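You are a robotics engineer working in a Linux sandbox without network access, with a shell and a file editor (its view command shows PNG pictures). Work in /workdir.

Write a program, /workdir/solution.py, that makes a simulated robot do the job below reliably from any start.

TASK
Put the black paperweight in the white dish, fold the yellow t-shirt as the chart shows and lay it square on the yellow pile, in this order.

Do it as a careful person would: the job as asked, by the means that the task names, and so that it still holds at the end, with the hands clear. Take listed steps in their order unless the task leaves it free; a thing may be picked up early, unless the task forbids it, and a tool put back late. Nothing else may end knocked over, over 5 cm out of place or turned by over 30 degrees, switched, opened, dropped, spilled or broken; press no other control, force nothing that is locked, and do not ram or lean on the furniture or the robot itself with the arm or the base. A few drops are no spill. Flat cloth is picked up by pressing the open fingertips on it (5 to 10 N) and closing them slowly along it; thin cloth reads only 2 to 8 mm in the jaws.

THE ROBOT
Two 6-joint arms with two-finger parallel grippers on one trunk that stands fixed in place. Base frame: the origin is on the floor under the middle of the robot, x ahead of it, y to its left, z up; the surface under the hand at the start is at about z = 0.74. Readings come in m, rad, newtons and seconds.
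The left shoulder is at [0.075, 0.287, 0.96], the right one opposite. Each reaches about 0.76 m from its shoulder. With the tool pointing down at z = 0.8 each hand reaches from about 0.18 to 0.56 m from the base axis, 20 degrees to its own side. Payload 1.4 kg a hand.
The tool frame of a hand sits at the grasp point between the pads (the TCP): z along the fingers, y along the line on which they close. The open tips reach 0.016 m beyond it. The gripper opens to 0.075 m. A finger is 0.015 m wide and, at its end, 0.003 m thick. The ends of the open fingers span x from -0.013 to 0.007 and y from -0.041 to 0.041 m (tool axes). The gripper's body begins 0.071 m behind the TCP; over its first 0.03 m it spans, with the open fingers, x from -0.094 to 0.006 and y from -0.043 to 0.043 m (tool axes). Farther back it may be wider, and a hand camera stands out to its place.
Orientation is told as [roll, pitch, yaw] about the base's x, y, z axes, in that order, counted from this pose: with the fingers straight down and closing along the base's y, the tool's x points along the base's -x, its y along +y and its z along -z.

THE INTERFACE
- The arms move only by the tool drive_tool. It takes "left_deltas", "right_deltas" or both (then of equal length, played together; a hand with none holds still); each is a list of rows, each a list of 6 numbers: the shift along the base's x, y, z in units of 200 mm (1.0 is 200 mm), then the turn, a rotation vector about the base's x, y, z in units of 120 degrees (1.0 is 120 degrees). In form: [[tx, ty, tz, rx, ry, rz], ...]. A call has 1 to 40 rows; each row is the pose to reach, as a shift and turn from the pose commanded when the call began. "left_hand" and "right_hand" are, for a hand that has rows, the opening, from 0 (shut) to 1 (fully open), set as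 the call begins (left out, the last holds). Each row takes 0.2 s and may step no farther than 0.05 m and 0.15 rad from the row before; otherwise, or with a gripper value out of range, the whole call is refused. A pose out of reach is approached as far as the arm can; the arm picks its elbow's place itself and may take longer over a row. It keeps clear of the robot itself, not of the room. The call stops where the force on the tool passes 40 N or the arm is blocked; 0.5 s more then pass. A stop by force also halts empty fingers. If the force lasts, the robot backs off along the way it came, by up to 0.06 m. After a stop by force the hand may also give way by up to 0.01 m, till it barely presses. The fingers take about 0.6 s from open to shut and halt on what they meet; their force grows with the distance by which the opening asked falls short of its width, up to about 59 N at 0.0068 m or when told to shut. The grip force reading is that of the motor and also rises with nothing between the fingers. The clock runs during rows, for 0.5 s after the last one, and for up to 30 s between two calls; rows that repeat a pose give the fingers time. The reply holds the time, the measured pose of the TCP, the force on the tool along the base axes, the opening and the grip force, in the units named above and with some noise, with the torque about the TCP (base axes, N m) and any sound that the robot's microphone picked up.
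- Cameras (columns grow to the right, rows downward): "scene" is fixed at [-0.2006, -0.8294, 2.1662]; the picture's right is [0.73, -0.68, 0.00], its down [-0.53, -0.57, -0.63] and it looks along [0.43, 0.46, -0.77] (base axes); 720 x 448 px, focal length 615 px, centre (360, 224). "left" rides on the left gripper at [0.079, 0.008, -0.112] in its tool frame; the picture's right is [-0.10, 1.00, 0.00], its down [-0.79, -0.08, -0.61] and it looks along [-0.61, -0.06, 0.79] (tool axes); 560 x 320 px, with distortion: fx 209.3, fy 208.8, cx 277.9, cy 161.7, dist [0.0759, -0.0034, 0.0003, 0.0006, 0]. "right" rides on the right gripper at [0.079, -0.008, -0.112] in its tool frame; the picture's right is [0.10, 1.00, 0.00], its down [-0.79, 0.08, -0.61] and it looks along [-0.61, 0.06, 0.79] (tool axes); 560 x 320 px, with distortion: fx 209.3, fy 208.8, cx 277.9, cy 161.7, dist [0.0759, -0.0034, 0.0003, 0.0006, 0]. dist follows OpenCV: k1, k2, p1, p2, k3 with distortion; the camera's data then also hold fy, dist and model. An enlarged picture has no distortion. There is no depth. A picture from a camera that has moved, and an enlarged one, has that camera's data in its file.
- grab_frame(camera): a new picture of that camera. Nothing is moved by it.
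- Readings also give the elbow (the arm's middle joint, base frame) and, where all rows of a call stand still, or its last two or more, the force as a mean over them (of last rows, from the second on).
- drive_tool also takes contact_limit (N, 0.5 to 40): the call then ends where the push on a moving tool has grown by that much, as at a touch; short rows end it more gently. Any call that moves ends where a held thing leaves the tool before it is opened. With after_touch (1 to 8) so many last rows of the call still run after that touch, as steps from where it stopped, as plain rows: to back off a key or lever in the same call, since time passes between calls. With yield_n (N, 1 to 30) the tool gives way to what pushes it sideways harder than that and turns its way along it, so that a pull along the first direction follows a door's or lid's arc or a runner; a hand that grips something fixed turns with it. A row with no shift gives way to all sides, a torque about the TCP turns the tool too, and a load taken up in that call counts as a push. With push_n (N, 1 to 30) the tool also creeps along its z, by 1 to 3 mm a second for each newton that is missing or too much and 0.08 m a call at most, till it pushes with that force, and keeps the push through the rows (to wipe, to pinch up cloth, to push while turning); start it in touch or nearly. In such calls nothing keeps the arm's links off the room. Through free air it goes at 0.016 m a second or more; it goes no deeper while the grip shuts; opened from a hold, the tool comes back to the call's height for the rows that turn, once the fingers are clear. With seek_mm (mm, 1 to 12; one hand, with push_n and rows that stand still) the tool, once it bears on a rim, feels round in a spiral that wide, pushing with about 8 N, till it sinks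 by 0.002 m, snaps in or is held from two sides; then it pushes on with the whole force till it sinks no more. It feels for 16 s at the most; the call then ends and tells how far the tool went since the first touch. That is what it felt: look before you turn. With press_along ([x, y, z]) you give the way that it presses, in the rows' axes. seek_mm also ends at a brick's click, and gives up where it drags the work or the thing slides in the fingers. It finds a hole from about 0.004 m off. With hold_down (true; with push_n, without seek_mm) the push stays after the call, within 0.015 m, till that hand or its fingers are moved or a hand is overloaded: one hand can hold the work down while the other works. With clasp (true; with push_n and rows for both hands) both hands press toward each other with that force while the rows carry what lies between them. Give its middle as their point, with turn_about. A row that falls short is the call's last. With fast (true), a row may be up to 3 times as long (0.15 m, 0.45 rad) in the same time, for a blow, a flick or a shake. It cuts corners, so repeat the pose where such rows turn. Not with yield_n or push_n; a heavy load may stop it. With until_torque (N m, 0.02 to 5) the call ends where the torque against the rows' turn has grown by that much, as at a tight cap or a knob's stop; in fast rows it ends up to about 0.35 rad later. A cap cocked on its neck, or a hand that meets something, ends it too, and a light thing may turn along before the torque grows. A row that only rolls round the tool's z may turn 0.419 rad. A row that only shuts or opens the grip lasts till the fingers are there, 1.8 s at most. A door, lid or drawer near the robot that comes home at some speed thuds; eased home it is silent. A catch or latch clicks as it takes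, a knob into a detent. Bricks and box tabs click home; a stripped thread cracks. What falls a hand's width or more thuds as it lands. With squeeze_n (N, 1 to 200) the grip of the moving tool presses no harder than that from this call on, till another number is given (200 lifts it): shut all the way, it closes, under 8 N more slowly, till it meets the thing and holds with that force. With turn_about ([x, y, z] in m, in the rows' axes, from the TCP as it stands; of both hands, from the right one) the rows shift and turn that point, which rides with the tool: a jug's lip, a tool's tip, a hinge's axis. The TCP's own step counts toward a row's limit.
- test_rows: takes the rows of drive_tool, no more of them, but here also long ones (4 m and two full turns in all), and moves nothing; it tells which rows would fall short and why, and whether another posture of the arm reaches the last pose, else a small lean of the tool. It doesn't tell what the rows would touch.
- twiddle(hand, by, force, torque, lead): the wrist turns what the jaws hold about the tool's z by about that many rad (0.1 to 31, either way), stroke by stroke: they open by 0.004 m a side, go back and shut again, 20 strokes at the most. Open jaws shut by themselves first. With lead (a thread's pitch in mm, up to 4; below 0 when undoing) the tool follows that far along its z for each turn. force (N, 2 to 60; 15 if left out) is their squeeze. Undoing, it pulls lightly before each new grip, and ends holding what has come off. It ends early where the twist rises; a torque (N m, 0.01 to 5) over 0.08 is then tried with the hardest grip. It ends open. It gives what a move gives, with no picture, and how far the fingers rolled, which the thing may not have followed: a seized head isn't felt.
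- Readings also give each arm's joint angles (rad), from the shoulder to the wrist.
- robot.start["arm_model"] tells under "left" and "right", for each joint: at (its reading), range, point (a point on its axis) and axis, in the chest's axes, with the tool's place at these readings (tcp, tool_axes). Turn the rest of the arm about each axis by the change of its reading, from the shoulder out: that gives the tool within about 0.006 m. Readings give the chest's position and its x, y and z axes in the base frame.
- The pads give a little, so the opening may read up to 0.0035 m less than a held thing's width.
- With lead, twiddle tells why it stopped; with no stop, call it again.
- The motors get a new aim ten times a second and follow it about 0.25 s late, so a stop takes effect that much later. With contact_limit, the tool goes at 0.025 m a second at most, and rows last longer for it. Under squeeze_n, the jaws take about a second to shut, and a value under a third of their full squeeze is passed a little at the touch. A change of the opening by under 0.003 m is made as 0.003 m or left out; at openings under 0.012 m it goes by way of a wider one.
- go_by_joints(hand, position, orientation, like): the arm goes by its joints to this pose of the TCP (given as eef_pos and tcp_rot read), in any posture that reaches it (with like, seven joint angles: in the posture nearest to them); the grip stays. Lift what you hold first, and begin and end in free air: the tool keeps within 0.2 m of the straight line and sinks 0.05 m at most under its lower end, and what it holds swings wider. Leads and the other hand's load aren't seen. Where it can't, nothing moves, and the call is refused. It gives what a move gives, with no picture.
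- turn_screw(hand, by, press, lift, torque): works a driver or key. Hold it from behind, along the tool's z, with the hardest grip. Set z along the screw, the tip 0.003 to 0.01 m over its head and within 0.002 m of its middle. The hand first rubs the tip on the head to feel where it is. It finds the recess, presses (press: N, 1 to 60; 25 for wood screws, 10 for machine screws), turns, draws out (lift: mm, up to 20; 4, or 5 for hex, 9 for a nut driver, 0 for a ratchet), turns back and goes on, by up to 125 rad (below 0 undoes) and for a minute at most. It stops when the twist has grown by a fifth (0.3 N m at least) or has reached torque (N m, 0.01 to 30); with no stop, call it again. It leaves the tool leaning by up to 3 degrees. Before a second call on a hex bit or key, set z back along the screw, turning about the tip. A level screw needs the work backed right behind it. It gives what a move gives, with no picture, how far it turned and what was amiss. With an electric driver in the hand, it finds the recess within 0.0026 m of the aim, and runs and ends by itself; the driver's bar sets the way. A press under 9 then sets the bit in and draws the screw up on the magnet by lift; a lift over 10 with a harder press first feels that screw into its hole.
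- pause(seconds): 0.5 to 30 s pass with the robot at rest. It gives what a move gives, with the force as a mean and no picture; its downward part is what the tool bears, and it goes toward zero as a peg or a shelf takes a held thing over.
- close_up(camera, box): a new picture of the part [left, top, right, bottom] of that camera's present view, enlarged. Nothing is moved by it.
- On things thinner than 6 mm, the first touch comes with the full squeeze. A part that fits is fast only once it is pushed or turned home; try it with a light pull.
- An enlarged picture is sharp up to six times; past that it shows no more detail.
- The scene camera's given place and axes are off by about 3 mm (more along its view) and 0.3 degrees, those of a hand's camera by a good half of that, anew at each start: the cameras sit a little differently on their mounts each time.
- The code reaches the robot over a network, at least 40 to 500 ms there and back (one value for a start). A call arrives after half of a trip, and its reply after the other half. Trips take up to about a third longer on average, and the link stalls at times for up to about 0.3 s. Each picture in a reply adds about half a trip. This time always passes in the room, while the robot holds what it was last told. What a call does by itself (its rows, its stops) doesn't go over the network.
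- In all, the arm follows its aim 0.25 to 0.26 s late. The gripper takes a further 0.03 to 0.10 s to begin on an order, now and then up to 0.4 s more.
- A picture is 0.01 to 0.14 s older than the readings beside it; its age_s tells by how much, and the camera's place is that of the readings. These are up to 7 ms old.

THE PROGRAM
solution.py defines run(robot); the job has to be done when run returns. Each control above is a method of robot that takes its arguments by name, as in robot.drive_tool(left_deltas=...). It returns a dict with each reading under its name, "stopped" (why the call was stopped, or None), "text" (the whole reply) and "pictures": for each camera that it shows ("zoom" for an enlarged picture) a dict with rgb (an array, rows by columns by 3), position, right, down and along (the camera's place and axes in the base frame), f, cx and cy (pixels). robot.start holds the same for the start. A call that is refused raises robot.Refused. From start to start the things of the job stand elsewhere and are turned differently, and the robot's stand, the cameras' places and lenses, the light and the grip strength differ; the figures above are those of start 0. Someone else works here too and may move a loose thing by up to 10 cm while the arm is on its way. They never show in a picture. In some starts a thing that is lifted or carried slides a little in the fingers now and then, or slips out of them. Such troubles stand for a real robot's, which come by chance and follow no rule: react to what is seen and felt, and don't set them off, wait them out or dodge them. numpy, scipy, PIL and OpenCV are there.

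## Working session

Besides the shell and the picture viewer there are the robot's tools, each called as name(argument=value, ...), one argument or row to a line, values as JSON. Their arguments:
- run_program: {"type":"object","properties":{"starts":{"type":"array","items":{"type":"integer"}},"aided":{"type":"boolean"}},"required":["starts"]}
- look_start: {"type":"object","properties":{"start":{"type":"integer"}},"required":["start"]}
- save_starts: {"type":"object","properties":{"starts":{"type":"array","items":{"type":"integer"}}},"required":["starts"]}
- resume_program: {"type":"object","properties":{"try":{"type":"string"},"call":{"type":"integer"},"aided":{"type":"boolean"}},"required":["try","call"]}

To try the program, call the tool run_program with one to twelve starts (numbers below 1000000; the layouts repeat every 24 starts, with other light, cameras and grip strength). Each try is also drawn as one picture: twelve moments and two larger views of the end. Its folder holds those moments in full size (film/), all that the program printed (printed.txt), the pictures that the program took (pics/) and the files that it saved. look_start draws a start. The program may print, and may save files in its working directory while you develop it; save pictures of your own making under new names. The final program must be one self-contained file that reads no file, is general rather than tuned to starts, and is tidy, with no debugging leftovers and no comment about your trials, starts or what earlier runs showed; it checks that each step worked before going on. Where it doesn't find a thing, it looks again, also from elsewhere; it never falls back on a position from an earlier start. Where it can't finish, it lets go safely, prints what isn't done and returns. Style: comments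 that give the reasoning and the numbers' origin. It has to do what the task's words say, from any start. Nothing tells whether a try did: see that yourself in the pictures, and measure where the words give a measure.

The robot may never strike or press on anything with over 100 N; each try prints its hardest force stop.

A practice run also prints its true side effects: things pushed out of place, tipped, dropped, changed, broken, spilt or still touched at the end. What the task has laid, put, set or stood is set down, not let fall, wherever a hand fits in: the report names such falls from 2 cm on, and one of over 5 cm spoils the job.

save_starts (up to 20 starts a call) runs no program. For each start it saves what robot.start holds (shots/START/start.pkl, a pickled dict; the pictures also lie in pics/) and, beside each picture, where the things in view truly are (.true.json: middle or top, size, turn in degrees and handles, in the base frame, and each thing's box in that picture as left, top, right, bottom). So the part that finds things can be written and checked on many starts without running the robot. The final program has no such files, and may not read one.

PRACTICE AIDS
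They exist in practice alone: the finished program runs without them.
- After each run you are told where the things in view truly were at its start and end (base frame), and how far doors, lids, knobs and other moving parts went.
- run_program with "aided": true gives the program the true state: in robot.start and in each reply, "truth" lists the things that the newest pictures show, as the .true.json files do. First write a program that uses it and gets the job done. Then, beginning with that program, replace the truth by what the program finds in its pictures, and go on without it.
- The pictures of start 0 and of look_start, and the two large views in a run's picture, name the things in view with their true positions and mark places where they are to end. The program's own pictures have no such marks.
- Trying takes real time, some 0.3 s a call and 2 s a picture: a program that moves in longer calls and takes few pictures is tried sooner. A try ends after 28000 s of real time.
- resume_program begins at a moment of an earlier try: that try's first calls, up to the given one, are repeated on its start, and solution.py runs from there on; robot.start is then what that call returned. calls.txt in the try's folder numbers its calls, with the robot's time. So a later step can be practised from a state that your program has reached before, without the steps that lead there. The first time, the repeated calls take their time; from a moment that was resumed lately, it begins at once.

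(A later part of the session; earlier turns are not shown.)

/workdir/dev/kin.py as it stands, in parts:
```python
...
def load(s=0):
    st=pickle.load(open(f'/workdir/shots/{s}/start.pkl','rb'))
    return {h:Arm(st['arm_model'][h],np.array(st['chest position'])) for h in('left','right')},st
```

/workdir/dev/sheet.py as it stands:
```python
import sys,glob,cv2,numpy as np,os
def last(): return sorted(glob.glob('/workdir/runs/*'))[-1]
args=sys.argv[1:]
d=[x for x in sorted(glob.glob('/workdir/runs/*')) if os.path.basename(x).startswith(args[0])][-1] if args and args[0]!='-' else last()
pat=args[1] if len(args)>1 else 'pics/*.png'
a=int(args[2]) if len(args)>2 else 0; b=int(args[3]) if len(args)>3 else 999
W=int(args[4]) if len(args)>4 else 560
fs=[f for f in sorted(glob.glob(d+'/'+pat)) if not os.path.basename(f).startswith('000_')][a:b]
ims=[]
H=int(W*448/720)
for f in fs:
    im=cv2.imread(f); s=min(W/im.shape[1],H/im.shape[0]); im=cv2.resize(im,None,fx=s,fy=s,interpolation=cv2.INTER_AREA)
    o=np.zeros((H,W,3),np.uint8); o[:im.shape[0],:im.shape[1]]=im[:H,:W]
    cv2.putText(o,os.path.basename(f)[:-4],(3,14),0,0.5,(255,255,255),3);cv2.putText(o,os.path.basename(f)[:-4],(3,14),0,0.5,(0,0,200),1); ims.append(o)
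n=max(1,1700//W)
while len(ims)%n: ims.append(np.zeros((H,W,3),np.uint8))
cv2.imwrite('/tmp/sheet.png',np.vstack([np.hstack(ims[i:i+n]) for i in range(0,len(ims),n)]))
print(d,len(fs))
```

View /tmp/sheet.png

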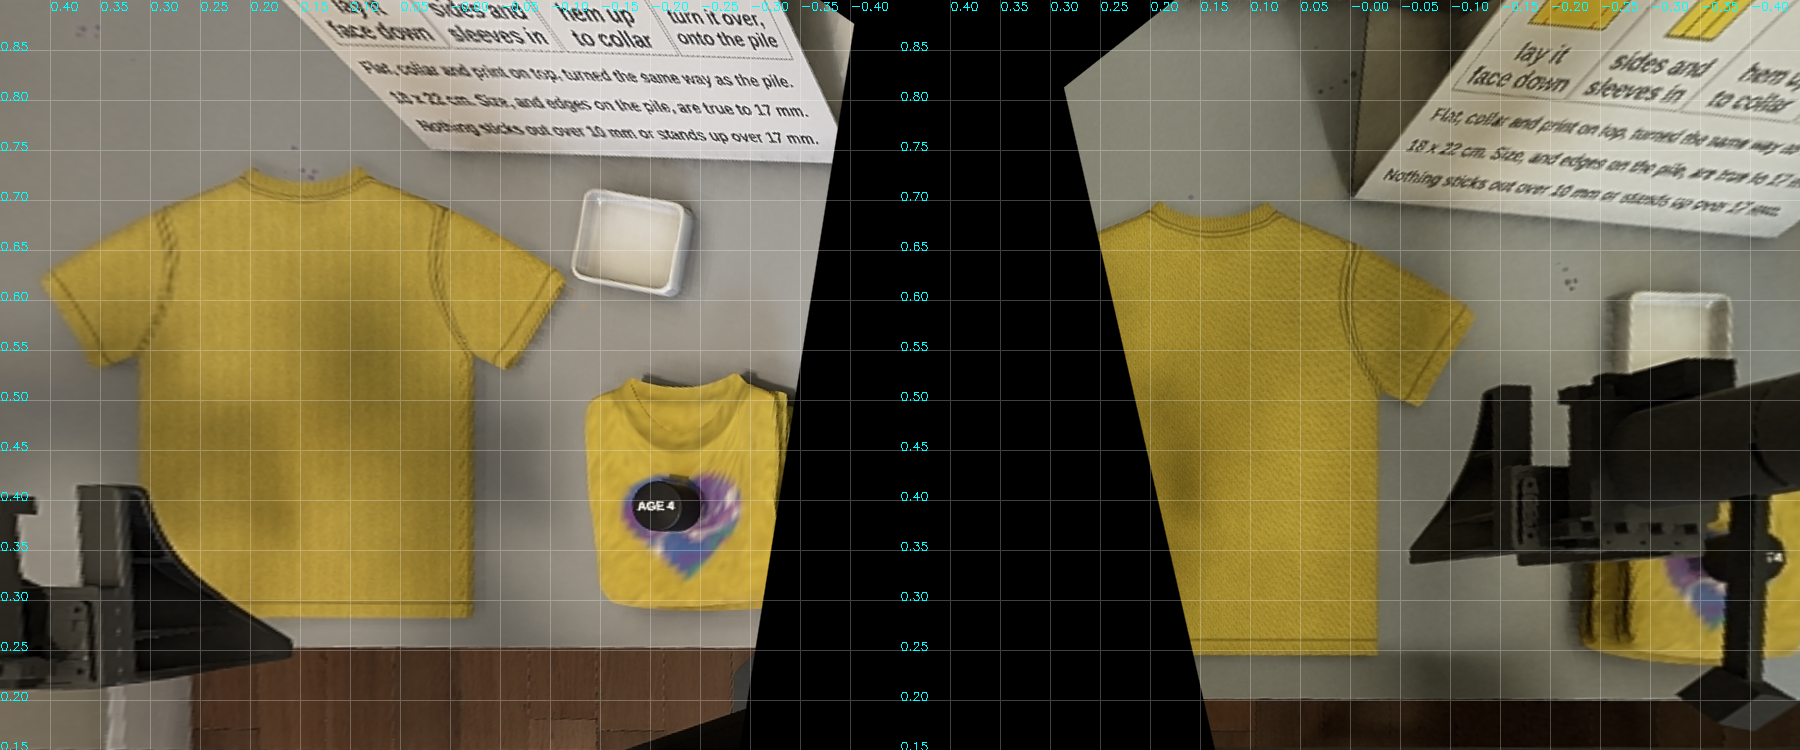

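View /tmp/ov2.png

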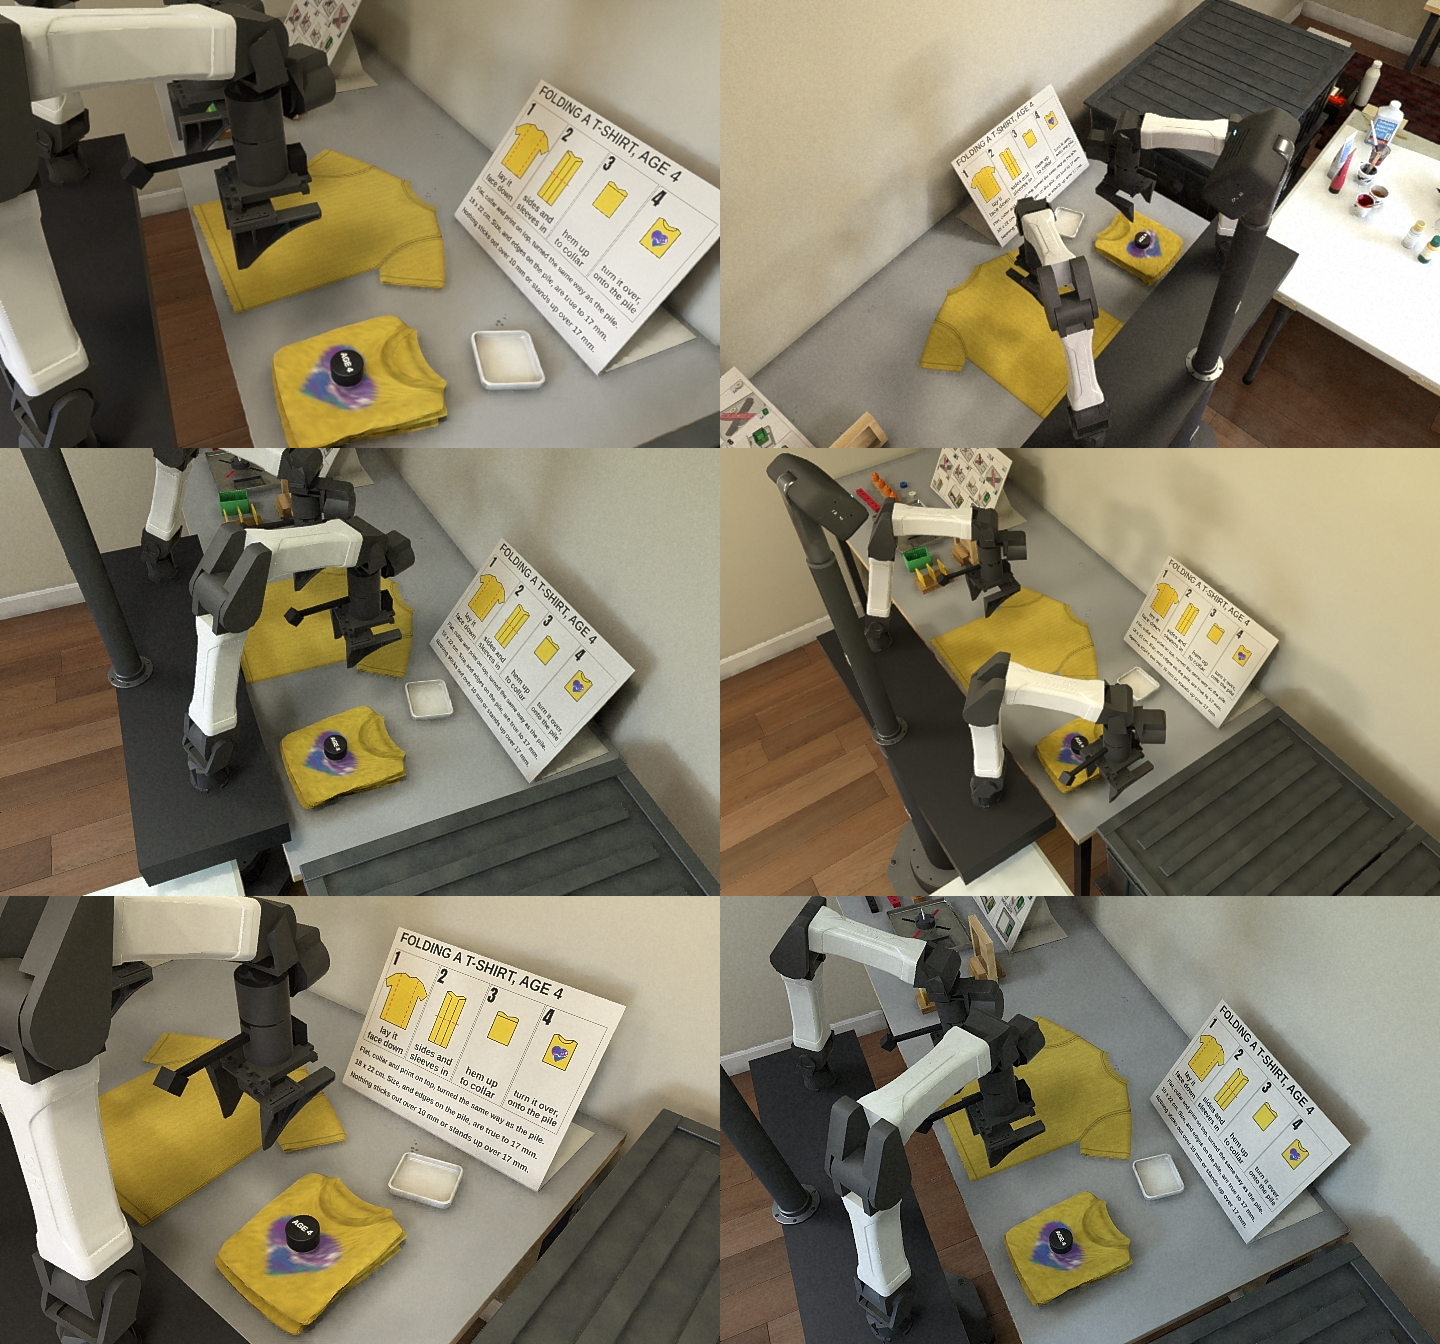

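```bash
cd /workdir; cat > dev/lib1.py <<'EOF'
import time, json
import numpy as np, cv2
from scipy.spatial.transform import Rotation as Rot
np.set_printoptions(precision=4, suppress=True, linewidth=170)
R0 = np.diag([-1., 1., -1.])
BASE = {'left': np.array([0.06, 0.3]), 'right': np.array([0.06, -0.3])}
L, R_ = 'left', 'right'
TZ = 0.74
def Rz(d): return Rot.from_euler('z', d, degrees=True).as_matrix()
def Ry(d): return Rot.from_euler('y', d, degrees=True).as_matrix()
def Rx(d): return Rot.from_euler('x', d, degrees=True).as_matrix()
def ori(yaw, tilt=0, roll=0): return Rz(yaw) @ Rx(roll) @ Ry(-tilt) @ R0
def azim(h, p): return np.degrees(np.arctan2(p[1]-BASE[h][1], p[0]-BASE[h][0]))
def V(*a): return np.array(a, float)
def rv(A, B): return Rot.from_matrix(A@B.T).as_rotvec()
def rod(ax, a):
    K=np.array([[0,-ax[2],ax[1]],[ax[2],0,-ax[0]],[-ax[1],ax[0],0]]); return np.eye(3)+np.sin(a)*K+(1-np.cos(a))*K@K
class Arm:
    def __init__(s,m,chest):
        k=[0,1,3,4,5,6]
        s.at=np.array(m['at'])[k]; s.rng=np.array(m['range'])[k]
        s.pt=np.array(m['point'])[k]+chest; s.ax=np.array(m['axis'])[k]; s.ax/=np.linalg.norm(s.ax,axis=1)[:,None]
        s.tcp=np.array(m['tcp'])+chest; s.R=np.array(m['tool_axes']).T
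    def fk(s,q,full=False):
        R=np.eye(3);t=np.zeros(3);P=[];A=[]
        for i in range(6):
            P.append(R@s.pt[i]+t);A.append(R@s.ax[i])
            Ri=rod(s.ax[i],q[i]-s.at[i])
            t=t+R@(s.pt[i]-Ri@s.pt[i]);R=R@Ri
        if full: return R@s.tcp+t,R@s.R,np.array(P),np.array(A)
        return R@s.tcp+t,R@s.R
    def ik(s,p,R,q=None,it=40,margin=0.0):
        q=s.at.copy() if q is None else np.array(q)
        lo=s.rng[:,0]+margin; hi=s.rng[:,1]-margin
        for _ in range(it):
            pp,RR,P,A=s.fk(q,True)
            e=np.r_[p-pp,0.3*rv(R,RR)]
            if np.abs(e).max()<2e-4:break
            J=np.r_[np.cross(A,pp-P).T,0.3*A.T]
            dq=J.T@np.linalg.solve(J@J.T+1e-4*np.eye(6),e)
            q=np.clip(q+dq*min(1,0.4/np.abs(dq).max()),lo,hi)
        return q,np.linalg.norm(e)
class Bot:
    def __init__(s, robot):
        s.r = robot; s.st = dict(robot.start); s.t0 = time.time(); s.n=0
        s.cmd = {h: s.pose(h) for h in (L,R_)}
        am = robot.start.get('arm_model') or ARM_MODEL
        s.arm = {h: Arm(am[h], V(0,0,0.96)) for h in (L,R_)}
        s.cam = robot.start.get('pictures',{}).get('scene'); s.data=[]
    def pose(s, h):
        return np.array(s.st[h+'_eef_pos']), Rot.from_euler('xyz', s.st[h+'_tcp_rot']).as_matrix() @ R0
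    def call(s, name, **kw):
        r = getattr(s.r, name)(**kw); s.st.update(r); s.n+=1
        return r
    def log(s, tag, hs=('left','right')):
        st=s.st
        for h in hs:
            print(f"[{s.n}] {tag} t={st['time']:.1f} w={time.time()-s.t0:.0f} {h[0]} p={st[h+'_eef_pos']} e={((s.pose(h)[0]-s.cmd[h][0])*1000).round()} er={np.degrees(rv(s.pose(h)[1],s.cmd[h][1])).round(1)} F={st[h+'_wrist_force']} o={st[h+'_opening']}"+(f" stop={st['stopped']}" if st['stopped'] else ''))
        for l in st['text'].split('\n'):
            if 'reach' in l or ':' not in l or 'sound' in l or 'hear' in l: print('      !!', l)
    def tilt(s, h, p, yaw, lo=0, hi=50, roll=0):
        """least tilt from lo on that reaches p with some margin"""
        d = np.r_[p[:2]-BASE[h],0]; d=d/np.linalg.norm(d)
        for t in np.arange(lo, hi+0.1, 2.5):
            q,e = s.arm[h].ik(p+0.008*d, ori(yaw,t,roll), margin=0.05)
            if e<1e-3: return t
        print('   no tilt reaches', h, p, yaw); return hi
    def path(s, goals, step=0.03, astep=0.12, hold=0, grip=None, tag='', **kw):
        hs = list(goals); rows = {h: [] for h in hs}
        prev = dict(s.cmd)
        for i in range(len(goals[hs[0]])):
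            n = 1
            for h in hs:
                p, R = goals[h][i]
                n = max(n, int(np.ceil(np.linalg.norm(p-prev[h][0])/step)), int(np.ceil(np.linalg.norm(rv(R,prev[h][1]))/astep)))
            for h in hs:
                p, R = goals[h][i]; w = rv(R,prev[h][1])
                for k in range(1, n+1):
                    rows[h].append((prev[h][0]+(p-prev[h][0])*k/n, Rot.from_rotvec(w*k/n).as_matrix()@prev[h][1]))
                prev[h] = (p, R)
        for h in hs: rows[h] += [rows[h][-1]]*hold
        N = len(rows[hs[0]])
        for a in range(0, N, 40):
            args = dict(kw)
            for h in hs:
                args[h+'_deltas'] = [list(map(float,np.r_[(p-s.cmd[h][0])/0.2, rv(R,s.cmd[h][1])/np.radians(120)])) for p, R in rows[h][a:a+40]]
                s.cmd[h] = rows[h][min(a+39, N-1)]
                if grip is not None and a == 0:
                    g = grip.get(h) if isinstance(grip, dict) else grip
                    if g is not None: args[h+'_hand'] = g
            r = s.call('drive_tool', **args)
            if r['stopped']: break
        s.log(tag, hs)
        for h in hs:
            if r['stopped'] or (h+' hand out of reach') in r['text']: s.cmd[h]=s.pose(h)
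            if 'push_n' in kw:
                ax = np.array(kw.get('press_along', s.cmd[h][1][:,2]),float)
                s.cmd[h]=(s.cmd[h][0]+ax*((s.pose(h)[0]-s.cmd[h][0])@ax+0.008), s.cmd[h][1])
        return r
    def go(s, goals, **kw): return s.path({h: [g] for h, g in goals.items()}, **kw)
    def still(s, hs, n=3, **kw): return s.go({h: s.cmd[h] for h in hs}, hold=n-1, **kw)
    def shift(s, hs, d, **kw):
        return s.go({h: (s.cmd[h][0]+np.array(d[h] if isinstance(d,dict) else d), s.cmd[h][1]) for h in hs}, **kw)
    def truth(s, name):
        return [o for o in s.st['truth'] if o['name'] == name][0]
    def zoom(s, p, half=0.15):
        if s.cam is None: s.cam = s.call('grab_frame',camera='scene')['pictures']['scene']
        c = s.cam
        d = np.array(p)-c['position']; z = d@c['along']
        u = c['cx']+c['f']*(d@c['right'])/z; v = c['cy']+c['f']*(d@c['down'])/z; w = c['f']*half/z
        return s.call('close_up', camera='scene', box=[int(max(0,u-w*1.6)), int(max(0,v-w)), int(min(720,u+w*1.6)), int(min(448,v+w))])
    def pic(s, cam): return s.call('grab_frame', camera=cam)['pictures'][cam]
def tipoff(R):
    """TCP relative to the fingertips' lowest line"""
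    return -R@V(-0.003,0,0.016)
def at(p, R): return (np.array(p,float)+tipoff(R), R)
class Shirt:
    def __init__(s, T):
        c=np.array(T['own_corners']); s.o=(c[0]+c[1])/2; s.o[2]=TZ
        s.v=(c[1]-c[0]); s.v[2]=0; s.v/=np.linalg.norm(s.v); s.u=V(s.v[1],-s.v[0],0); s.yaw=np.degrees(np.arctan2(s.u[1],s.u[0]))
    def __call__(s,u,v,z=0): return s.o+u*s.u+v*s.v+V(0,0,z)
EOF
python3 - <<'EOF'
import pickle
st=pickle.load(open('/workdir/shots/0/start.pkl','rb'))
open('/workdir/dev/lib1.py','a').write('ARM_MODEL='+repr(st['arm_model'])+'\n')
EOF
cat > dev/e4.py <<'EOF'
def pinch(b, goals, opening=0.4, force=7):
    hs=list(goals)
    b.go({h:(p+V(0,0,0.05),R) for h,(p,R) in goals.items()},grip=opening,tag='above',step=0.04)
    b.go({h:(p+V(0,0,0.006),R) for h,(p,R) in goals.items()},tag='low',step=0.02)
    b.still(hs,n=5,push_n=force,press_along=[0,0,-1],tag='push')
    b.still(hs,n=3,push_n=force,press_along=[0,0,-1],grip=0,squeeze_n=30,tag='pinch')
def side(b,S,sg,fold=0.088):
    g={R_:(0.04,sg*0.148), L:(0.305,sg*0.213)}
    yaw={R_:70 if sg>0 else 60, L:S.yaw+(15 if sg>0 else -31)}
    def pose(h,th,lift=0):
        u,v=g[h]; r=abs(v)-fold
        p=S(u,sg*(fold+r*np.cos(th)),0.002+0.7*r*np.sin(th)+0.022*min(1,th/0.8)+lift)
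        t=b.tilt(h,p+V(0,0,0.014),yaw[h],lo=10,hi=47)
        return at(p,ori(yaw[h],t))
    pinch(b,{h:pose(h,0) for h in g})
    b.zoom(S(0.22,0),0.2); b.pic(L); b.pic(R_)
    b.path({h:[pose(h,th) for th in np.radians([20,45,70,90])] for h in g},tag='half',step=0.025)
    b.zoom(S(0.22,0),0.2)
    b.path({h:[pose(h,th) for th in np.radians([110,135,160,180])] for h in g},tag='over',step=0.025)
    b.zoom(S(0.22,0),0.2); b.pic(L); b.pic(R_)
    b.still(list(g),n=2,grip=0.5,tag='open')
    b.go({h:pose(h,np.pi,0.07) for h in g},tag='up')
    b.zoom(S(0.22,0),0.2)
    b.go({L:(V(0.4,0.3,0.95),ori(0,15)),R_:(V(0.3,-0.05,0.95),ori(45,15))},tag='away',step=0.045)
    b.zoom(S(0.22,0),0.2); b.pic(L); b.pic(R_)
    print(b.truth('yellow t-shirt'))
def run(robot):
    b = Bot(robot)
    S = Shirt(b.truth('yellow t-shirt'))
    b.go({L:(V(0.5,0.15,0.93),ori(-20,30)),R_:(V(0.3,-0.1,0.93),ori(45,10))},tag='ready',step=0.045)
    side(b,S,-1)
    side(b,S,+1)
EOF
cat dev/lib1.py dev/e4.py > solution.py
```

```text
(no output)
```

run_program(
  starts=[5,24],
  aided=true,
)

```text
start 5: the program ran to its end; ended at 41 s after 41 calls; force stops 0; side effects: none; picture: runs/008_start5/film.png
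truly, at the start (base frame, m): black paperweight middle [0.389, -0.257, 0.794], turned -89.0 degrees; tee dish top [0.652, -0.187, 0.744], turned -100.0 degrees; yellow t-shirt middle [0.512, 0.146, 0.742], its own corners (two of the hem, then the upper outer ends) [[0.28, -0.02, 0.742], [0.281, 0.313, 0.742], [0.628, 0.398, 0.743], [0.626, -0.107, 0.743]], the middle of its top edge [0.715, 0.145, 0.742], 100% lying open; folded yellow t-shirt middle [0.407, -0.259, 0.771], turned -88.0 degrees; folded yellow t-shirt middle [0.405, -0.255, 0.75], turned -90.0 degrees
truly, at the end (base frame, m): black paperweight middle [0.389, -0.257, 0.794], turned -89.0 degrees; tee dish top [0.652, -0.187, 0.744], turned -100.0 degrees; yellow t-shirt middle [0.486, 0.113, 0.744], its own corners (two of the hem, then the upper outer ends) [[0.299, -0.089, 0.742], [0.261, 0.123, 0.742], [0.511, 0.372, 0.741], [0.652, -0.095, 0.742]], the middle of its top edge [0.681, 0.17, 0.742], 93% lying open; folded yellow t-shirt middle [0.407, -0.259, 0.771], turned -88.0 degrees; cup divider middle [0.399, 0.58, 0.778], turned -90.0 degrees; folded yellow t-shirt middle [0.405, -0.255, 0.75], turned -90.0 degrees; cup divider middle [0.439, 0.58, 0.778], turned -90.0 degrees; cup divider middle [0.359, 0.58, 0.778], turned -90.0 degrees; divider block middle [0.4, 0.58, 0.75], turned -90.0 degrees; blank panel middle [0.56, 0.64, 0.818], turned -90.0 degrees; panel rest middle [0.56, 0.64, 0.757], turned -90.0 degrees; split cup middle [0.4, 0.695, 0.764], turned -98.0 degrees; white dish middle [0.652, -0.187, 0.748], turned -100.0 degrees
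.6] o=0.0298
[23] low t=23.3 w=33 r p=[0.3186, 0.28, 0.7649] e=[ 2. -3.  7.] er=[-0.2 -0.1 -0.9] F=[-1.9, -3.7, 0.8] o=0.0301
[23] low t=23.3 w=33 l p=[0.5833, 0.351, 0.7706] e=[ 3. -6.  8.] er=[ 0.1 -1.  -0.5] F=[0.8, 0.1, 0.7] o=0.0298
[24] push t=25.0 w=42 r p=[0.3217, 0.2872, 0.7631] e=[5. 5. 5.] er=[ 1.6 -0.9 -0.9] F=[-2.0, -5.8, 4.0] o=0.0301
[24] push t=25.0 w=42 l p=[0.5875, 0.3516, 0.7579] e=[ 8. -5. -5.] er=[ 0.3 -2.1 -0.4] F=[0.3, -0.6, 1.6] o=0.0298
[25] pinch t=30.2 w=78 r p=[0.3298, 0.3064, 0.761] e=[13. 24.  6.] er=[ 6.4 -3.1 -0.7] F=[-2.8, -5.9, 7.2] o=0.0025
[25] pinch t=30.2 w=78 l p=[0.5958, 0.3524, 0.7527] e=[16. -5.  3.] er=[ 0.6 -4.1  0.1] F=[-4.9, -0.9, 8.5] o=0.0
[29] half t=33.8 w=106 r p=[0.3148, 0.2306, 0.7667] e=[ -2.   6. -52.] er=[ 0.6 -0.3 -0.3] F=[2.0, 5.7, -0.9] o=0.0025
[29] half t=33.8 w=106 l p=[0.5759, 0.2272, 0.8238] e=[ -2.  -4. -42.] er=[ 0.   1.5 -0.9] F=[4.7, -1.9, -0.3] o=0.0
[31] over t=36.0 w=122 r p=[0.3201, 0.1855, 0.7654] e=[  2.  18. -13.] er=[ 5.4 -2.1 -0.1] F=[0.6, 2.4, 2.5] o=0.0025
[31] over t=36.0 w=122 l p=[0.5749, 0.1191, 0.8005] e=[-2. 13. 22.] er=[ 0.3 -1.9 -0.4] F=[-2.3, 1.0, 0.5] o=0.0
      !! left hand out of reach, approached as far as the arm can: row 6 (row 6: the arm would meet the other arm; short by 0.015 m and 0.017 rad)
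[35] open t=37.5 w=135 r p=[0.3191, 0.1826, 0.7646] e=[  1.  15. -14.] er=[ 4.8 -1.8  0.1] F=[-1.4, -0.7, 1.1] o=0.0375
[35] open t=37.5 w=135 l p=[0.5761, 0.1191, 0.8004] e=[ 1.  0. -0.] er=[ 0.2 -0.4  0.5] F=[-2.8, 1.2, 1.1] o=0.0381
[36] up t=38.4 w=142 r p=[0.3186, 0.1813, 0.7641] e=[  1.  14. -84.] er=[ 2.2 -0.8  0.2] F=[2.4, 4.3, 1.9] o=0.0375
[36] up t=38.4 w=142 l p=[0.5759, 0.1158, 0.8015] e=[ -0.  10. -46.] er=[-0.3  2.1 -0. ] F=[-3.3, 1.9, -0.6] o=0.0381
      !! right hand out of reach, approached as far as the arm can: row 1 (row 1: the arm would meet the other arm; short by 0.011 m and 0.0 rad)
[38] away t=40.5 w=153 l p=[0.4136, 0.3128, 0.9092] e=[ 14.  13. -41.] er=[ 0.9 -0.1  3.2] F=[3.0, 0.4, 1.5] o=0.0381
[38] away t=40.5 w=153 r p=[0.3083, -0.0489, 0.9487] e=[ 8.  1. -1.] er=[0.2 0.2 0.7] F=[1.7, 0.9, 0.7] o=0.0375
{'name': 'yellow t-shirt', 'centre': [0.486, 0.113, 0.744], 'corners': [[0.644, -0.105, 0.742], [0.682, 0.227, 0.742], [0.499, 0.374, 0.742], [0.299, -0.089, 0.742]], 'top_z': 0.774, 'own_corners': [[0.299, -0.089, 0.742], [0.261, 0.123, 0.742], [0.511, 0.372, 0.741], [0.652, -0.095, 0.742]], 'lies_open': 0.93, 'neck': [0.681, 0.17, 0.742]}

start 24: the program ran to its end; ended at 46 s after 41 calls; force stops 0; side effects: none; picture: runs/008_start24/film.png
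truly, at the start (base frame, m): black paperweight middle [0.394, -0.251, 0.794], turned -94.0 degrees; tee dish top [0.63, -0.291, 0.744], turned -110.0 degrees; yellow t-shirt middle [0.498, 0.137, 0.742], its own corners (two of the hem, then the upper outer ends) [[0.277, -0.042, 0.742], [0.257, 0.29, 0.742], [0.598, 0.396, 0.743], [0.627, -0.108, 0.743]], the middle of its top edge [0.701, 0.149, 0.742], 100% lying open; folded yellow t-shirt middle [0.411, -0.255, 0.771], turned -92.0 degrees; folded yellow t-shirt middle [0.41, -0.254, 0.75], turned -95.0 degrees; white dish middle [0.63, -0.291, 0.748], turned -110.0 degrees
truly, at the end (base frame, m): black paperweight middle [0.394, -0.251, 0.794], turned -94.0 degrees; tee dish top [0.63, -0.291, 0.744], turned -110.0 degrees; yellow t-shirt middle [0.486, 0.136, 0.749], its own corners (two of the hem, then the upper outer ends) [[0.282, 0.042, 0.762], [0.257, 0.173, 0.742], [0.588, 0.105, 0.764], [0.588, 0.139, 0.753]], the middle of its top edge [0.687, 0.143, 0.742], 47% lying open; folded yellow t-shirt middle [0.411, -0.255, 0.771], turned -92.0 degrees; folded yellow t-shirt middle [0.41, -0.254, 0.75], turned -95.0 degrees; cup divider middle [0.399, 0.58, 0.778], turned -90.0 degrees; cup divider middle [0.439, 0.58, 0.778], turned -90.0 degrees; cup divider middle [0.359, 0.58, 0.778], turned -90.0 degrees; divider block middle [0.4, 0.58, 0.75], turned -90.0 degrees; blank panel middle [0.56, 0.64, 0.818], turned -90.0 degrees; panel rest middle [0.56, 0.64, 0.757], turned -90.0 degrees; split cup middle [0.4, 0.695, 0.764], turned -98.0 degrees
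.7576] e=[ 8. -0. -6.] er=[ 0.1 -1.2 -0.2] F=[-3.1, 0.4, 8.4] o=0.0303
[25] pinch t=33.7 w=191 r p=[0.303, 0.2851, 0.7585] e=[ 9. 22.  6.] er=[ 5.7 -2.5 -0.5] F=[-3.3, -6.0, 7.9] o=0.0027
[25] pinch t=33.7 w=191 l p=[0.5663, 0.35, 0.7581] e=[13. -3.  8.] er=[-0.7 -2.4  0.4] F=[-1.4, -0.4, 7.7] o=0.002
[29] half t=37.5 w=229 r p=[0.2963, 0.2061, 0.7696] e=[ -2.   0. -50.] er=[-0.3 -0.1 -0.4] F=[-1.1, -1.7, -0.4] o=0.0027
[29] half t=37.5 w=229 l p=[0.5559, 0.2274, 0.8318] e=[ -4.  -1. -35.] er=[ 0.1  2.3 -0.4] F=[6.1, -1.2, 0.7] o=0.002
[31] over t=39.7 w=248 r p=[0.2999, 0.1697, 0.7658] e=[ -3.  21. -13.] er=[ 5.5 -2.  -0.1] F=[-0.9, -0.1, 0.5] o=0.0027
[31] over t=39.7 w=248 l p=[0.5632, 0.1455, 0.8292] e=[-3. 43. 51.] er=[-0.   0.8  0.4] F=[-5.9, 2.0, 0.6] o=0.002
      !! left hand out of reach, approached as far as the arm can: row 5 (row 5: the arm would meet the other arm; short by 0.005 m and 0.0 rad)
[35] open t=41.9 w=266 r p=[0.2996, 0.1689, 0.7661] e=[ -4.  20. -13.] er=[ 5.3 -2.1 -0. ] F=[1.7, 3.8, -0.3] o=0.0377
[35] open t=41.9 w=266 l p=[0.5672, 0.1448, 0.8292] e=[ 4. -1.  0.] er=[-0.3 -0.8  0.1] F=[-0.3, 1.5, 0.3] o=0.0377
[36] up t=42.8 w=271 r p=[0.2987, 0.169, 0.7659] e=[ -4.  21. -83.] er=[ 2.9 -1.2 -0. ] F=[0.3, 0.8, -0.1] o=0.0377 stop=stopped in row 1 (left hand): the arm was blocked (arm near the other arm); the commanded pose is now the measured one
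[36] up t=42.8 w=271 l p=[0.5673, 0.1449, 0.8295] e=[  2.  42. -18.] er=[-1.9  4.8  0.5] F=[0.1, 0.1, 0.0] o=0.0377 stop=stopped in row 1 (left hand): the arm was blocked (arm near the other arm); the commanded pose is now the measured one
      !! left hand out of reach, approached as far as the arm can: row 1 (row 1: the arm would meet the other arm; short by 0.008 m and 0.017 rad)
      !! right hand out of reach, approached as far as the arm can: row 1 (row 1: the arm would meet the other arm; short by 0.013 m and 0.0 rad)
[38] away t=45.1 w=286 l p=[0.409, 0.2991, 0.9505] e=[ 9. -1.  1.] er=[ 0.7 -1.3  1.9] F=[2.2, 0.2, 1.4] o=0.0377
[38] away t=45.1 w=286 r p=[0.3083, -0.0404, 0.9524] e=[ 8. 10.  2.] er=[ 1.4 -1.   0.9] F=[1.2, 1.2, 2.6] o=0.0377
{'name': 'yellow t-shirt', 'centre': [0.486, 0.136, 0.749], 'corners': [[0.287, 0.013, 0.742], [0.705, 0.106, 0.757], [0.662, 0.242, 0.746], [0.255, 0.173, 0.752]], 'top_z': 0.776, 'own_corners': [[0.282, 0.042, 0.762], [0.257, 0.173, 0.742], [0.588, 0.105, 0.764], [0.588, 0.139, 0.753]], 'lies_open': 0.47, 'neck': [0.687, 0.143, 0.742]}
```

```bash
cd /workdir; ls runs
```

```text
002_start0
004_start5
005_start5
006_start5
007_start5
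008_start24
008_start5
```

```bash
cd /workdir; cat runs/008_start5/printed.txt | cut -c1-220 | head -32; echo; cat runs/008_start24/printed.txt | cut -c1-220 | head -32; python3 dev/sheet.py 008_start24 'pics/*zoom.png'
```

```text
[1] ready t=2.0 w=2 l p=[0.4914, 0.1523, 0.9361] e=[-9.  2.  6.] er=[0.4 0.9 1.8] F=[-1.9, 1.1, -0.4] o=0.075
[1] ready t=2.0 w=2 r p=[0.2978, -0.1022, 0.936] e=[-2. -2.  6.] er=[ 0.   0.3 -1.9] F=[0.2, 0.4, 1.2] o=0.075
[2] above t=4.0 w=4 r p=[0.3138, -0.015, 0.8111] e=[-3. -8.  4.] er=[-1.1  0.5 -1.2] F=[-1.6, -2.5, -0.1] o=0.0304
[2] above t=4.0 w=4 l p=[0.5598, -0.0317, 0.8209] e=[-14.  29.  19.] er=[1.2 2.1 0.6] F=[-4.1, 3.2, 0.9] o=0.0295
      !! left hand out of reach, approached as far as the arm can: row 7 (row 7: the arm would meet the other arm; short by 0.033 m and 0.035 rad)
[3] low t=4.8 w=5 r p=[0.3171, -0.0115, 0.8021] e=[-0. -5. 39.] er=[-0.7  0.2 -0.9] F=[-1.4, -1.8, 0.4] o=0.0304
[3] low t=4.8 w=5 l p=[0.5623, -0.0334, 0.822] e=[-12.  28.  64.] er=[1.  1.6 0.7] F=[-5.0, 2.7, -0.3] o=0.0295
      !! left hand out of reach, approached as far as the arm can: row 1 (row 1: the arm would meet the other arm; short by 0.015 m and 0.017 rad)
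[4] push t=6.4 w=6 r p=[0.3232, -0.0044, 0.7921] e=[ 6.  2. 29.] er=[ 0.6 -1.  -0.7] F=[0.1, -0.4, 1.1] o=0.0304
[4] push t=6.4 w=6 l p=[0.5662, -0.0358, 0.8115] e=[  4.  -2. -10.] er=[-0.5 -0.6  0. ] F=[-1.8, 1.4, 1.4] o=0.0295
[5] pinch t=8.5 w=9 r p=[0.3222, -0.0048, 0.7814] e=[ 5.  2. -3.] er=[ 0.5 -0.9 -0.7] F=[0.4, -0.8, 1.7] o=0.0
[5] pinch t=8.5 w=9 l p=[0.5688, -0.0375, 0.8067] e=[ 6. -4.  3.] er=[-0.8 -1.1 -0. ] F=[-0.9, -0.4, 1.7] o=0.0
[9] half t=11.5 w=14 r p=[0.3194, 0.0541, 0.8242] e=[2. 1. 3.] er=[ 1.3 -0.5  0.4] F=[-2.4, -2.8, 0.7] o=0.0
[9] half t=11.5 w=14 l p=[0.5798, 0.0626, 0.8331] e=[  3.  -0. -31.] er=[0.7 0.6 1.9] F=[-0.7, 0.2, -1.3] o=0.0
[11] over t=13.9 w=17 r p=[0.316, 0.1092, 0.7847] e=[-2. -4.  5.] er=[-0.1  0.4  0.2] F=[-2.2, -3.4, 0.3] o=0.0
[11] over t=13.9 w=17 l p=[0.5849, 0.1818, 0.7771] e=[ 5. -4. -2.] er=[-0.3 -1.2  1.1] F=[-4.3, 0.2, 1.5] o=0.0
[15] open t=15.9 w=21 r p=[0.317, 0.1092, 0.7855] e=[-1. -4.  6.] er=[0.1 0.4 0.2] F=[0.0, -0.8, 0.0] o=0.0381
[15] open t=15.9 w=21 l p=[0.5853, 0.1819, 0.777] e=[ 6. -4. -2.] er=[-0.2 -1.3  1.1] F=[-6.2, 0.7, 0.9] o=0.0381
[16] up t=17.1 w=22 r p=[0.3187, 0.1116, 0.8296] e=[  1.  -2. -20.] er=[-0.5  0.6  0.2] F=[-0.1, 0.1, -0.5] o=0.0381
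[16] up t=17.1 w=22 l p=[0.5825, 0.1844, 0.8282] e=[  3.  -2. -20.] er=[ 0.3 -0.3  1.1] F=[-1.4, 0.2, -1.0] o=0.0381
[18] away t=18.9 w=25 l p=[0.4111, 0.295, 0.9407] e=[11. -5. -9.] er=[-0.  -1.5 -0.9] F=[1.2, 0.9, -0.1] o=0.0381
[18] away t=18.9 w=25 r p=[0.3039, -0.0413, 0.9488] e=[ 4.  9. -1.] er=[ 0.6 -0.2  0.8] F=[1.0, 1.9, 1.6] o=0.0381
{'name': 'yellow t-shirt', 'centre': [0.512, 0.146, 0.742], 'corners': [[0.28, -0.02, 0.742], [0.626, -0.107, 0.743], [0.628, 0.398, 0.743], [0.281, 0.313, 0.742]], 'top_z': 0.748, 'own_corners': [[0.28, -0.02, 0.742], [
[22] above t=22.2 w=30 r p=[0.3173, 0.2761, 0.8068] e=[ 1. -6.  4.] er=[-0.2  0.1 -1.2] F=[-3.0, -6.7, 1.2] o=0.0301
[22] above t=22.2 w=30 l p=[0.5864, 0.3513, 0.8066] e=[ 6. -6. -0.] er=[ 0.2 -1.6 -0.7] F=[0.0, -0.3, -0.6] o=0.0298
[23] low t=23.3 w=33 r p=[0.3186, 0.28, 0.7649] e=[ 2. -3.  7.] er=[-0.2 -0.1 -0.9] F=[-1.9, -3.7, 0.8] o=0.0301
[23] low t=23.3 w=33 l p=[0.5833, 0.351, 0.7706] e=[ 3. -6.  8.] er=[ 0.1 -1.  -0.5] F=[0.8, 0.1, 0.7] o=0.0298
[24] push t=25.0 w=42 r p=[0.3217, 0.2872, 0.7631] e=[5. 5. 5.] er=[ 1.6 -0.9 -0.9] F=[-2.0, -5.8, 4.0] o=0.0301
[24] push t=25.0 w=42 l p=[0.5875, 0.3516, 0.7579] e=[ 8. -5. -5.] er=[ 0.3 -2.1 -0.4] F=[0.3, -0.6, 1.6] o=0.0298
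[25] pinch t=30.2 w=78 r p=[0.3298, 0.3064, 0.761] e=[13. 24.  6.] er=[ 6.4 -3.1 -0.7] F=[-2.8, -5.9, 7.2] o=0.0025
[25] pinch t=30.2 w=78 l p=[0.5958, 0.3524, 0.7527] e=[16. -5.  3.] er=[ 0.6 -4.1  0.1] F=[-4.9, -0.9, 8.5] o=0.0
[29] half t=33.8 w=106 r p=[0.3148, 0.2306, 0.7667] e=[ -2.   6. -52.] er=[ 0.6 -0.3 -0.3] F=[2.0, 5.7, -0.9] o=0.0025

[1] ready t=2.1 w=2 l p=[0.4977, 0.1552, 0.9336] e=[-2.  5.  4.] er=[0.5 0.5 1.5] F=[-1.1, -0.8, 0.2] o=0.0751
[1] ready t=2.1 w=2 r p=[0.299, -0.1006, 0.9379] e=[-1. -1.  8.] er=[ 0.7 -0.4 -1.4] F=[-0.5, 0.2, 1.5] o=0.0751
[2] above t=4.3 w=5 r p=[0.308, -0.0362, 0.8067] e=[ -5. -10.  -1.] er=[-1.4  0.7 -1.3] F=[-2.0, -2.7, 0.5] o=0.0299
[2] above t=4.3 w=5 l p=[0.5643, -0.0509, 0.8134] e=[-9. 14. 11.] er=[ 0.3  0.8 -0.5] F=[-4.3, 4.0, 0.6] o=0.0303
      !! left hand out of reach, approached as far as the arm can: row 7 (row 7: the arm would meet the other arm; short by 0.017 m and 0.017 rad)
[3] low t=5.6 w=7 r p=[0.3158, -0.0273, 0.7701] e=[ 3. -1.  7.] er=[-0.  -0.6 -1. ] F=[1.2, 0.1, 0.8] o=0.0299
[3] low t=5.6 w=7 l p=[0.5769, -0.062, 0.7679] e=[ 4.  2. 10.] er=[-0.3 -0.3  0.3] F=[-4.4, 3.1, 1.2] o=0.0303
[4] push t=7.2 w=18 r p=[0.3182, -0.0248, 0.7586] e=[ 5.  1. -5.] er=[ 0.4 -1.  -0.8] F=[-0.8, -0.9, 2.8] o=0.0299
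[4] push t=7.2 w=18 l p=[0.5841, -0.0655, 0.7648] e=[11. -1.  6.] er=[-1.2 -2.1  0.7] F=[-5.0, 3.9, 4.1] o=0.0303
[5] pinch t=10.9 w=48 r p=[0.32, -0.0218, 0.758] e=[7. 4. 7.] er=[ 1.1 -1.4 -0.7] F=[0.4, -1.9, 9.3] o=0.0027
[5] pinch t=10.9 w=48 l p=[0.5935, -0.072, 0.7634] e=[20. -8.  7.] er=[-2.5 -4.4  0.9] F=[-4.5, 3.3, 7.8] o=0.0031
[9] half t=14.7 w=82 r p=[0.3117, 0.0345, 0.8162] e=[ 2.  1. -5.] er=[ 1.4 -0.6  0.4] F=[-1.7, -4.4, -0.5] o=0.0027
[9] half t=14.7 w=82 l p=[0.5741, 0.0601, 0.8152] e=[  6.   1. -49.] er=[ 0.4 -0.   2.2] F=[6.3, -2.7, -0.3] o=0.0031
[11] over t=17.3 w=101 r p=[0.3076, 0.0904, 0.7755] e=[ 2. -3. -4.] er=[ 0.7 -0.1  0.2] F=[-1.4, -3.8, 1.2] o=0.0027
[11] over t=17.3 w=101 l p=[0.5703, 0.1746, 0.7657] e=[  6.  -7. -14.] er=[-0.5 -1.9  1.2] F=[-6.6, 0.2, 4.5] o=0.0031
[15] open t=19.4 w=120 r p=[0.3071, 0.0915, 0.7756] e=[ 1. -2. -4.] er=[ 0.8 -0.1  0.3] F=[-1.1, -3.5, 0.5] o=0.0377
[15] open t=19.4 w=120 l p=[0.5717, 0.1784, 0.7627] e=[  8.  -4. -17.] er=[-0.4 -1.9  1.4] F=[-3.2, 0.0, 3.5] o=0.0371
[16] up t=20.9 w=130 r p=[0.3062, 0.0925, 0.8264] e=[  0.  -1. -23.] er=[-0.   0.3  0.4] F=[-0.4, 0.0, -1.2] o=0.0377
[16] up t=20.9 w=130 l p=[0.565, 0.1828, 0.805] e=[  2.   0. -44.] er=[1.1 0.5 1.3] F=[6.4, -0.8, 0.4] o=0.0371
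[18] away t=23.1 w=137 l p=[0.4101, 0.2998, 0.9146] e=[ 10.  -0. -35.] er=[ 0.2 -1.1 -0.1] F=[2.7, 0.2, 1.6] o=0.0371
[18] away t=23.1 w=137 r p=[0.3031, -0.0433, 0.9389] e=[  3.   7. -11.] er=[ 0.9 -0.5  1.1] F=[1.9, 1.8, 0.0] o=0.0377
{'name': 'yellow t-shirt', 'centre': [0.493, 0.164, 0.746], 'corners': [[0.277, 0.05, 0.742], [0.703, 0.082, 0.755], [0.61, 0.367, 0.742], [0.269, 0.275, 0.742]], 'top_z': 0.779, 'own_corners': [[0.277, 0.076, 0.772], [0
[22] above t=26.5 w=143 r p=[0.2937, 0.2587, 0.7987] e=[-0. -5. -5.] er=[-0.1  0.1 -1. ] F=[-2.0, -5.3, -0.2] o=0.0306
[22] above t=26.5 w=143 l p=[0.5593, 0.3525, 0.7771] e=[  6.  -1. -30.] er=[ 0.2 -1.2 -0.3] F=[-5.6, -0.6, 0.8] o=0.0303
[23] low t=27.8 w=146 r p=[0.2955, 0.264, 0.7616] e=[1. 1. 2.] er=[ 0.4 -0.2 -0.6] F=[-0.2, -1.2, 1.1] o=0.0306
[23] low t=27.8 w=146 l p=[0.5616, 0.3527, 0.7578] e=[ 8. -0. -5.] er=[ 0.2 -1.2 -0.1] F=[-3.0, -0.8, 7.2] o=0.0303
[24] push t=30.0 w=159 r p=[0.299, 0.2737, 0.7601] e=[ 5. 10.  1.] er=[ 2.7 -1.3 -0.5] F=[-0.7, -4.1, 4.1] o=0.0275
[24] push t=30.0 w=159 l p=[0.5616, 0.3527, 0.7576] e=[ 8. -0. -6.] er=[ 0.1 -1.2 -0.2] F=[-3.1, 0.4, 8.4] o=0.0303
[25] pinch t=33.7 w=191 r p=[0.303, 0.2851, 0.7585] e=[ 9. 22.  6.] er=[ 5.7 -2.5 -0.5] F=[-3.3, -6.0, 7.9] o=0.0027
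[25] pinch t=33.7 w=191 l p=[0.5663, 0.35, 0.7581] e=[13. -3.  8.] er=[-0.7 -2.4  0.4] F=[-1.4, -0.4, 7.7] o=0.002
[29] half t=37.5 w=229 r p=[0.2963, 0.2061, 0.7696] e=[ -2.   0. -50.] er=[-0.3 -0.1 -0.4] F=[-1.1, -1.7, -0.4] o=0.0027
[29] half t=37.5 w=229 l p=[0.5559, 0.2274, 0.8318] e=[ -4.  -1. -35.] er=[ 0.1  2.3 -0.4] F=[6.1, -1.2, 0.7] o=0.002
/workdir/runs/008_start24 10
```

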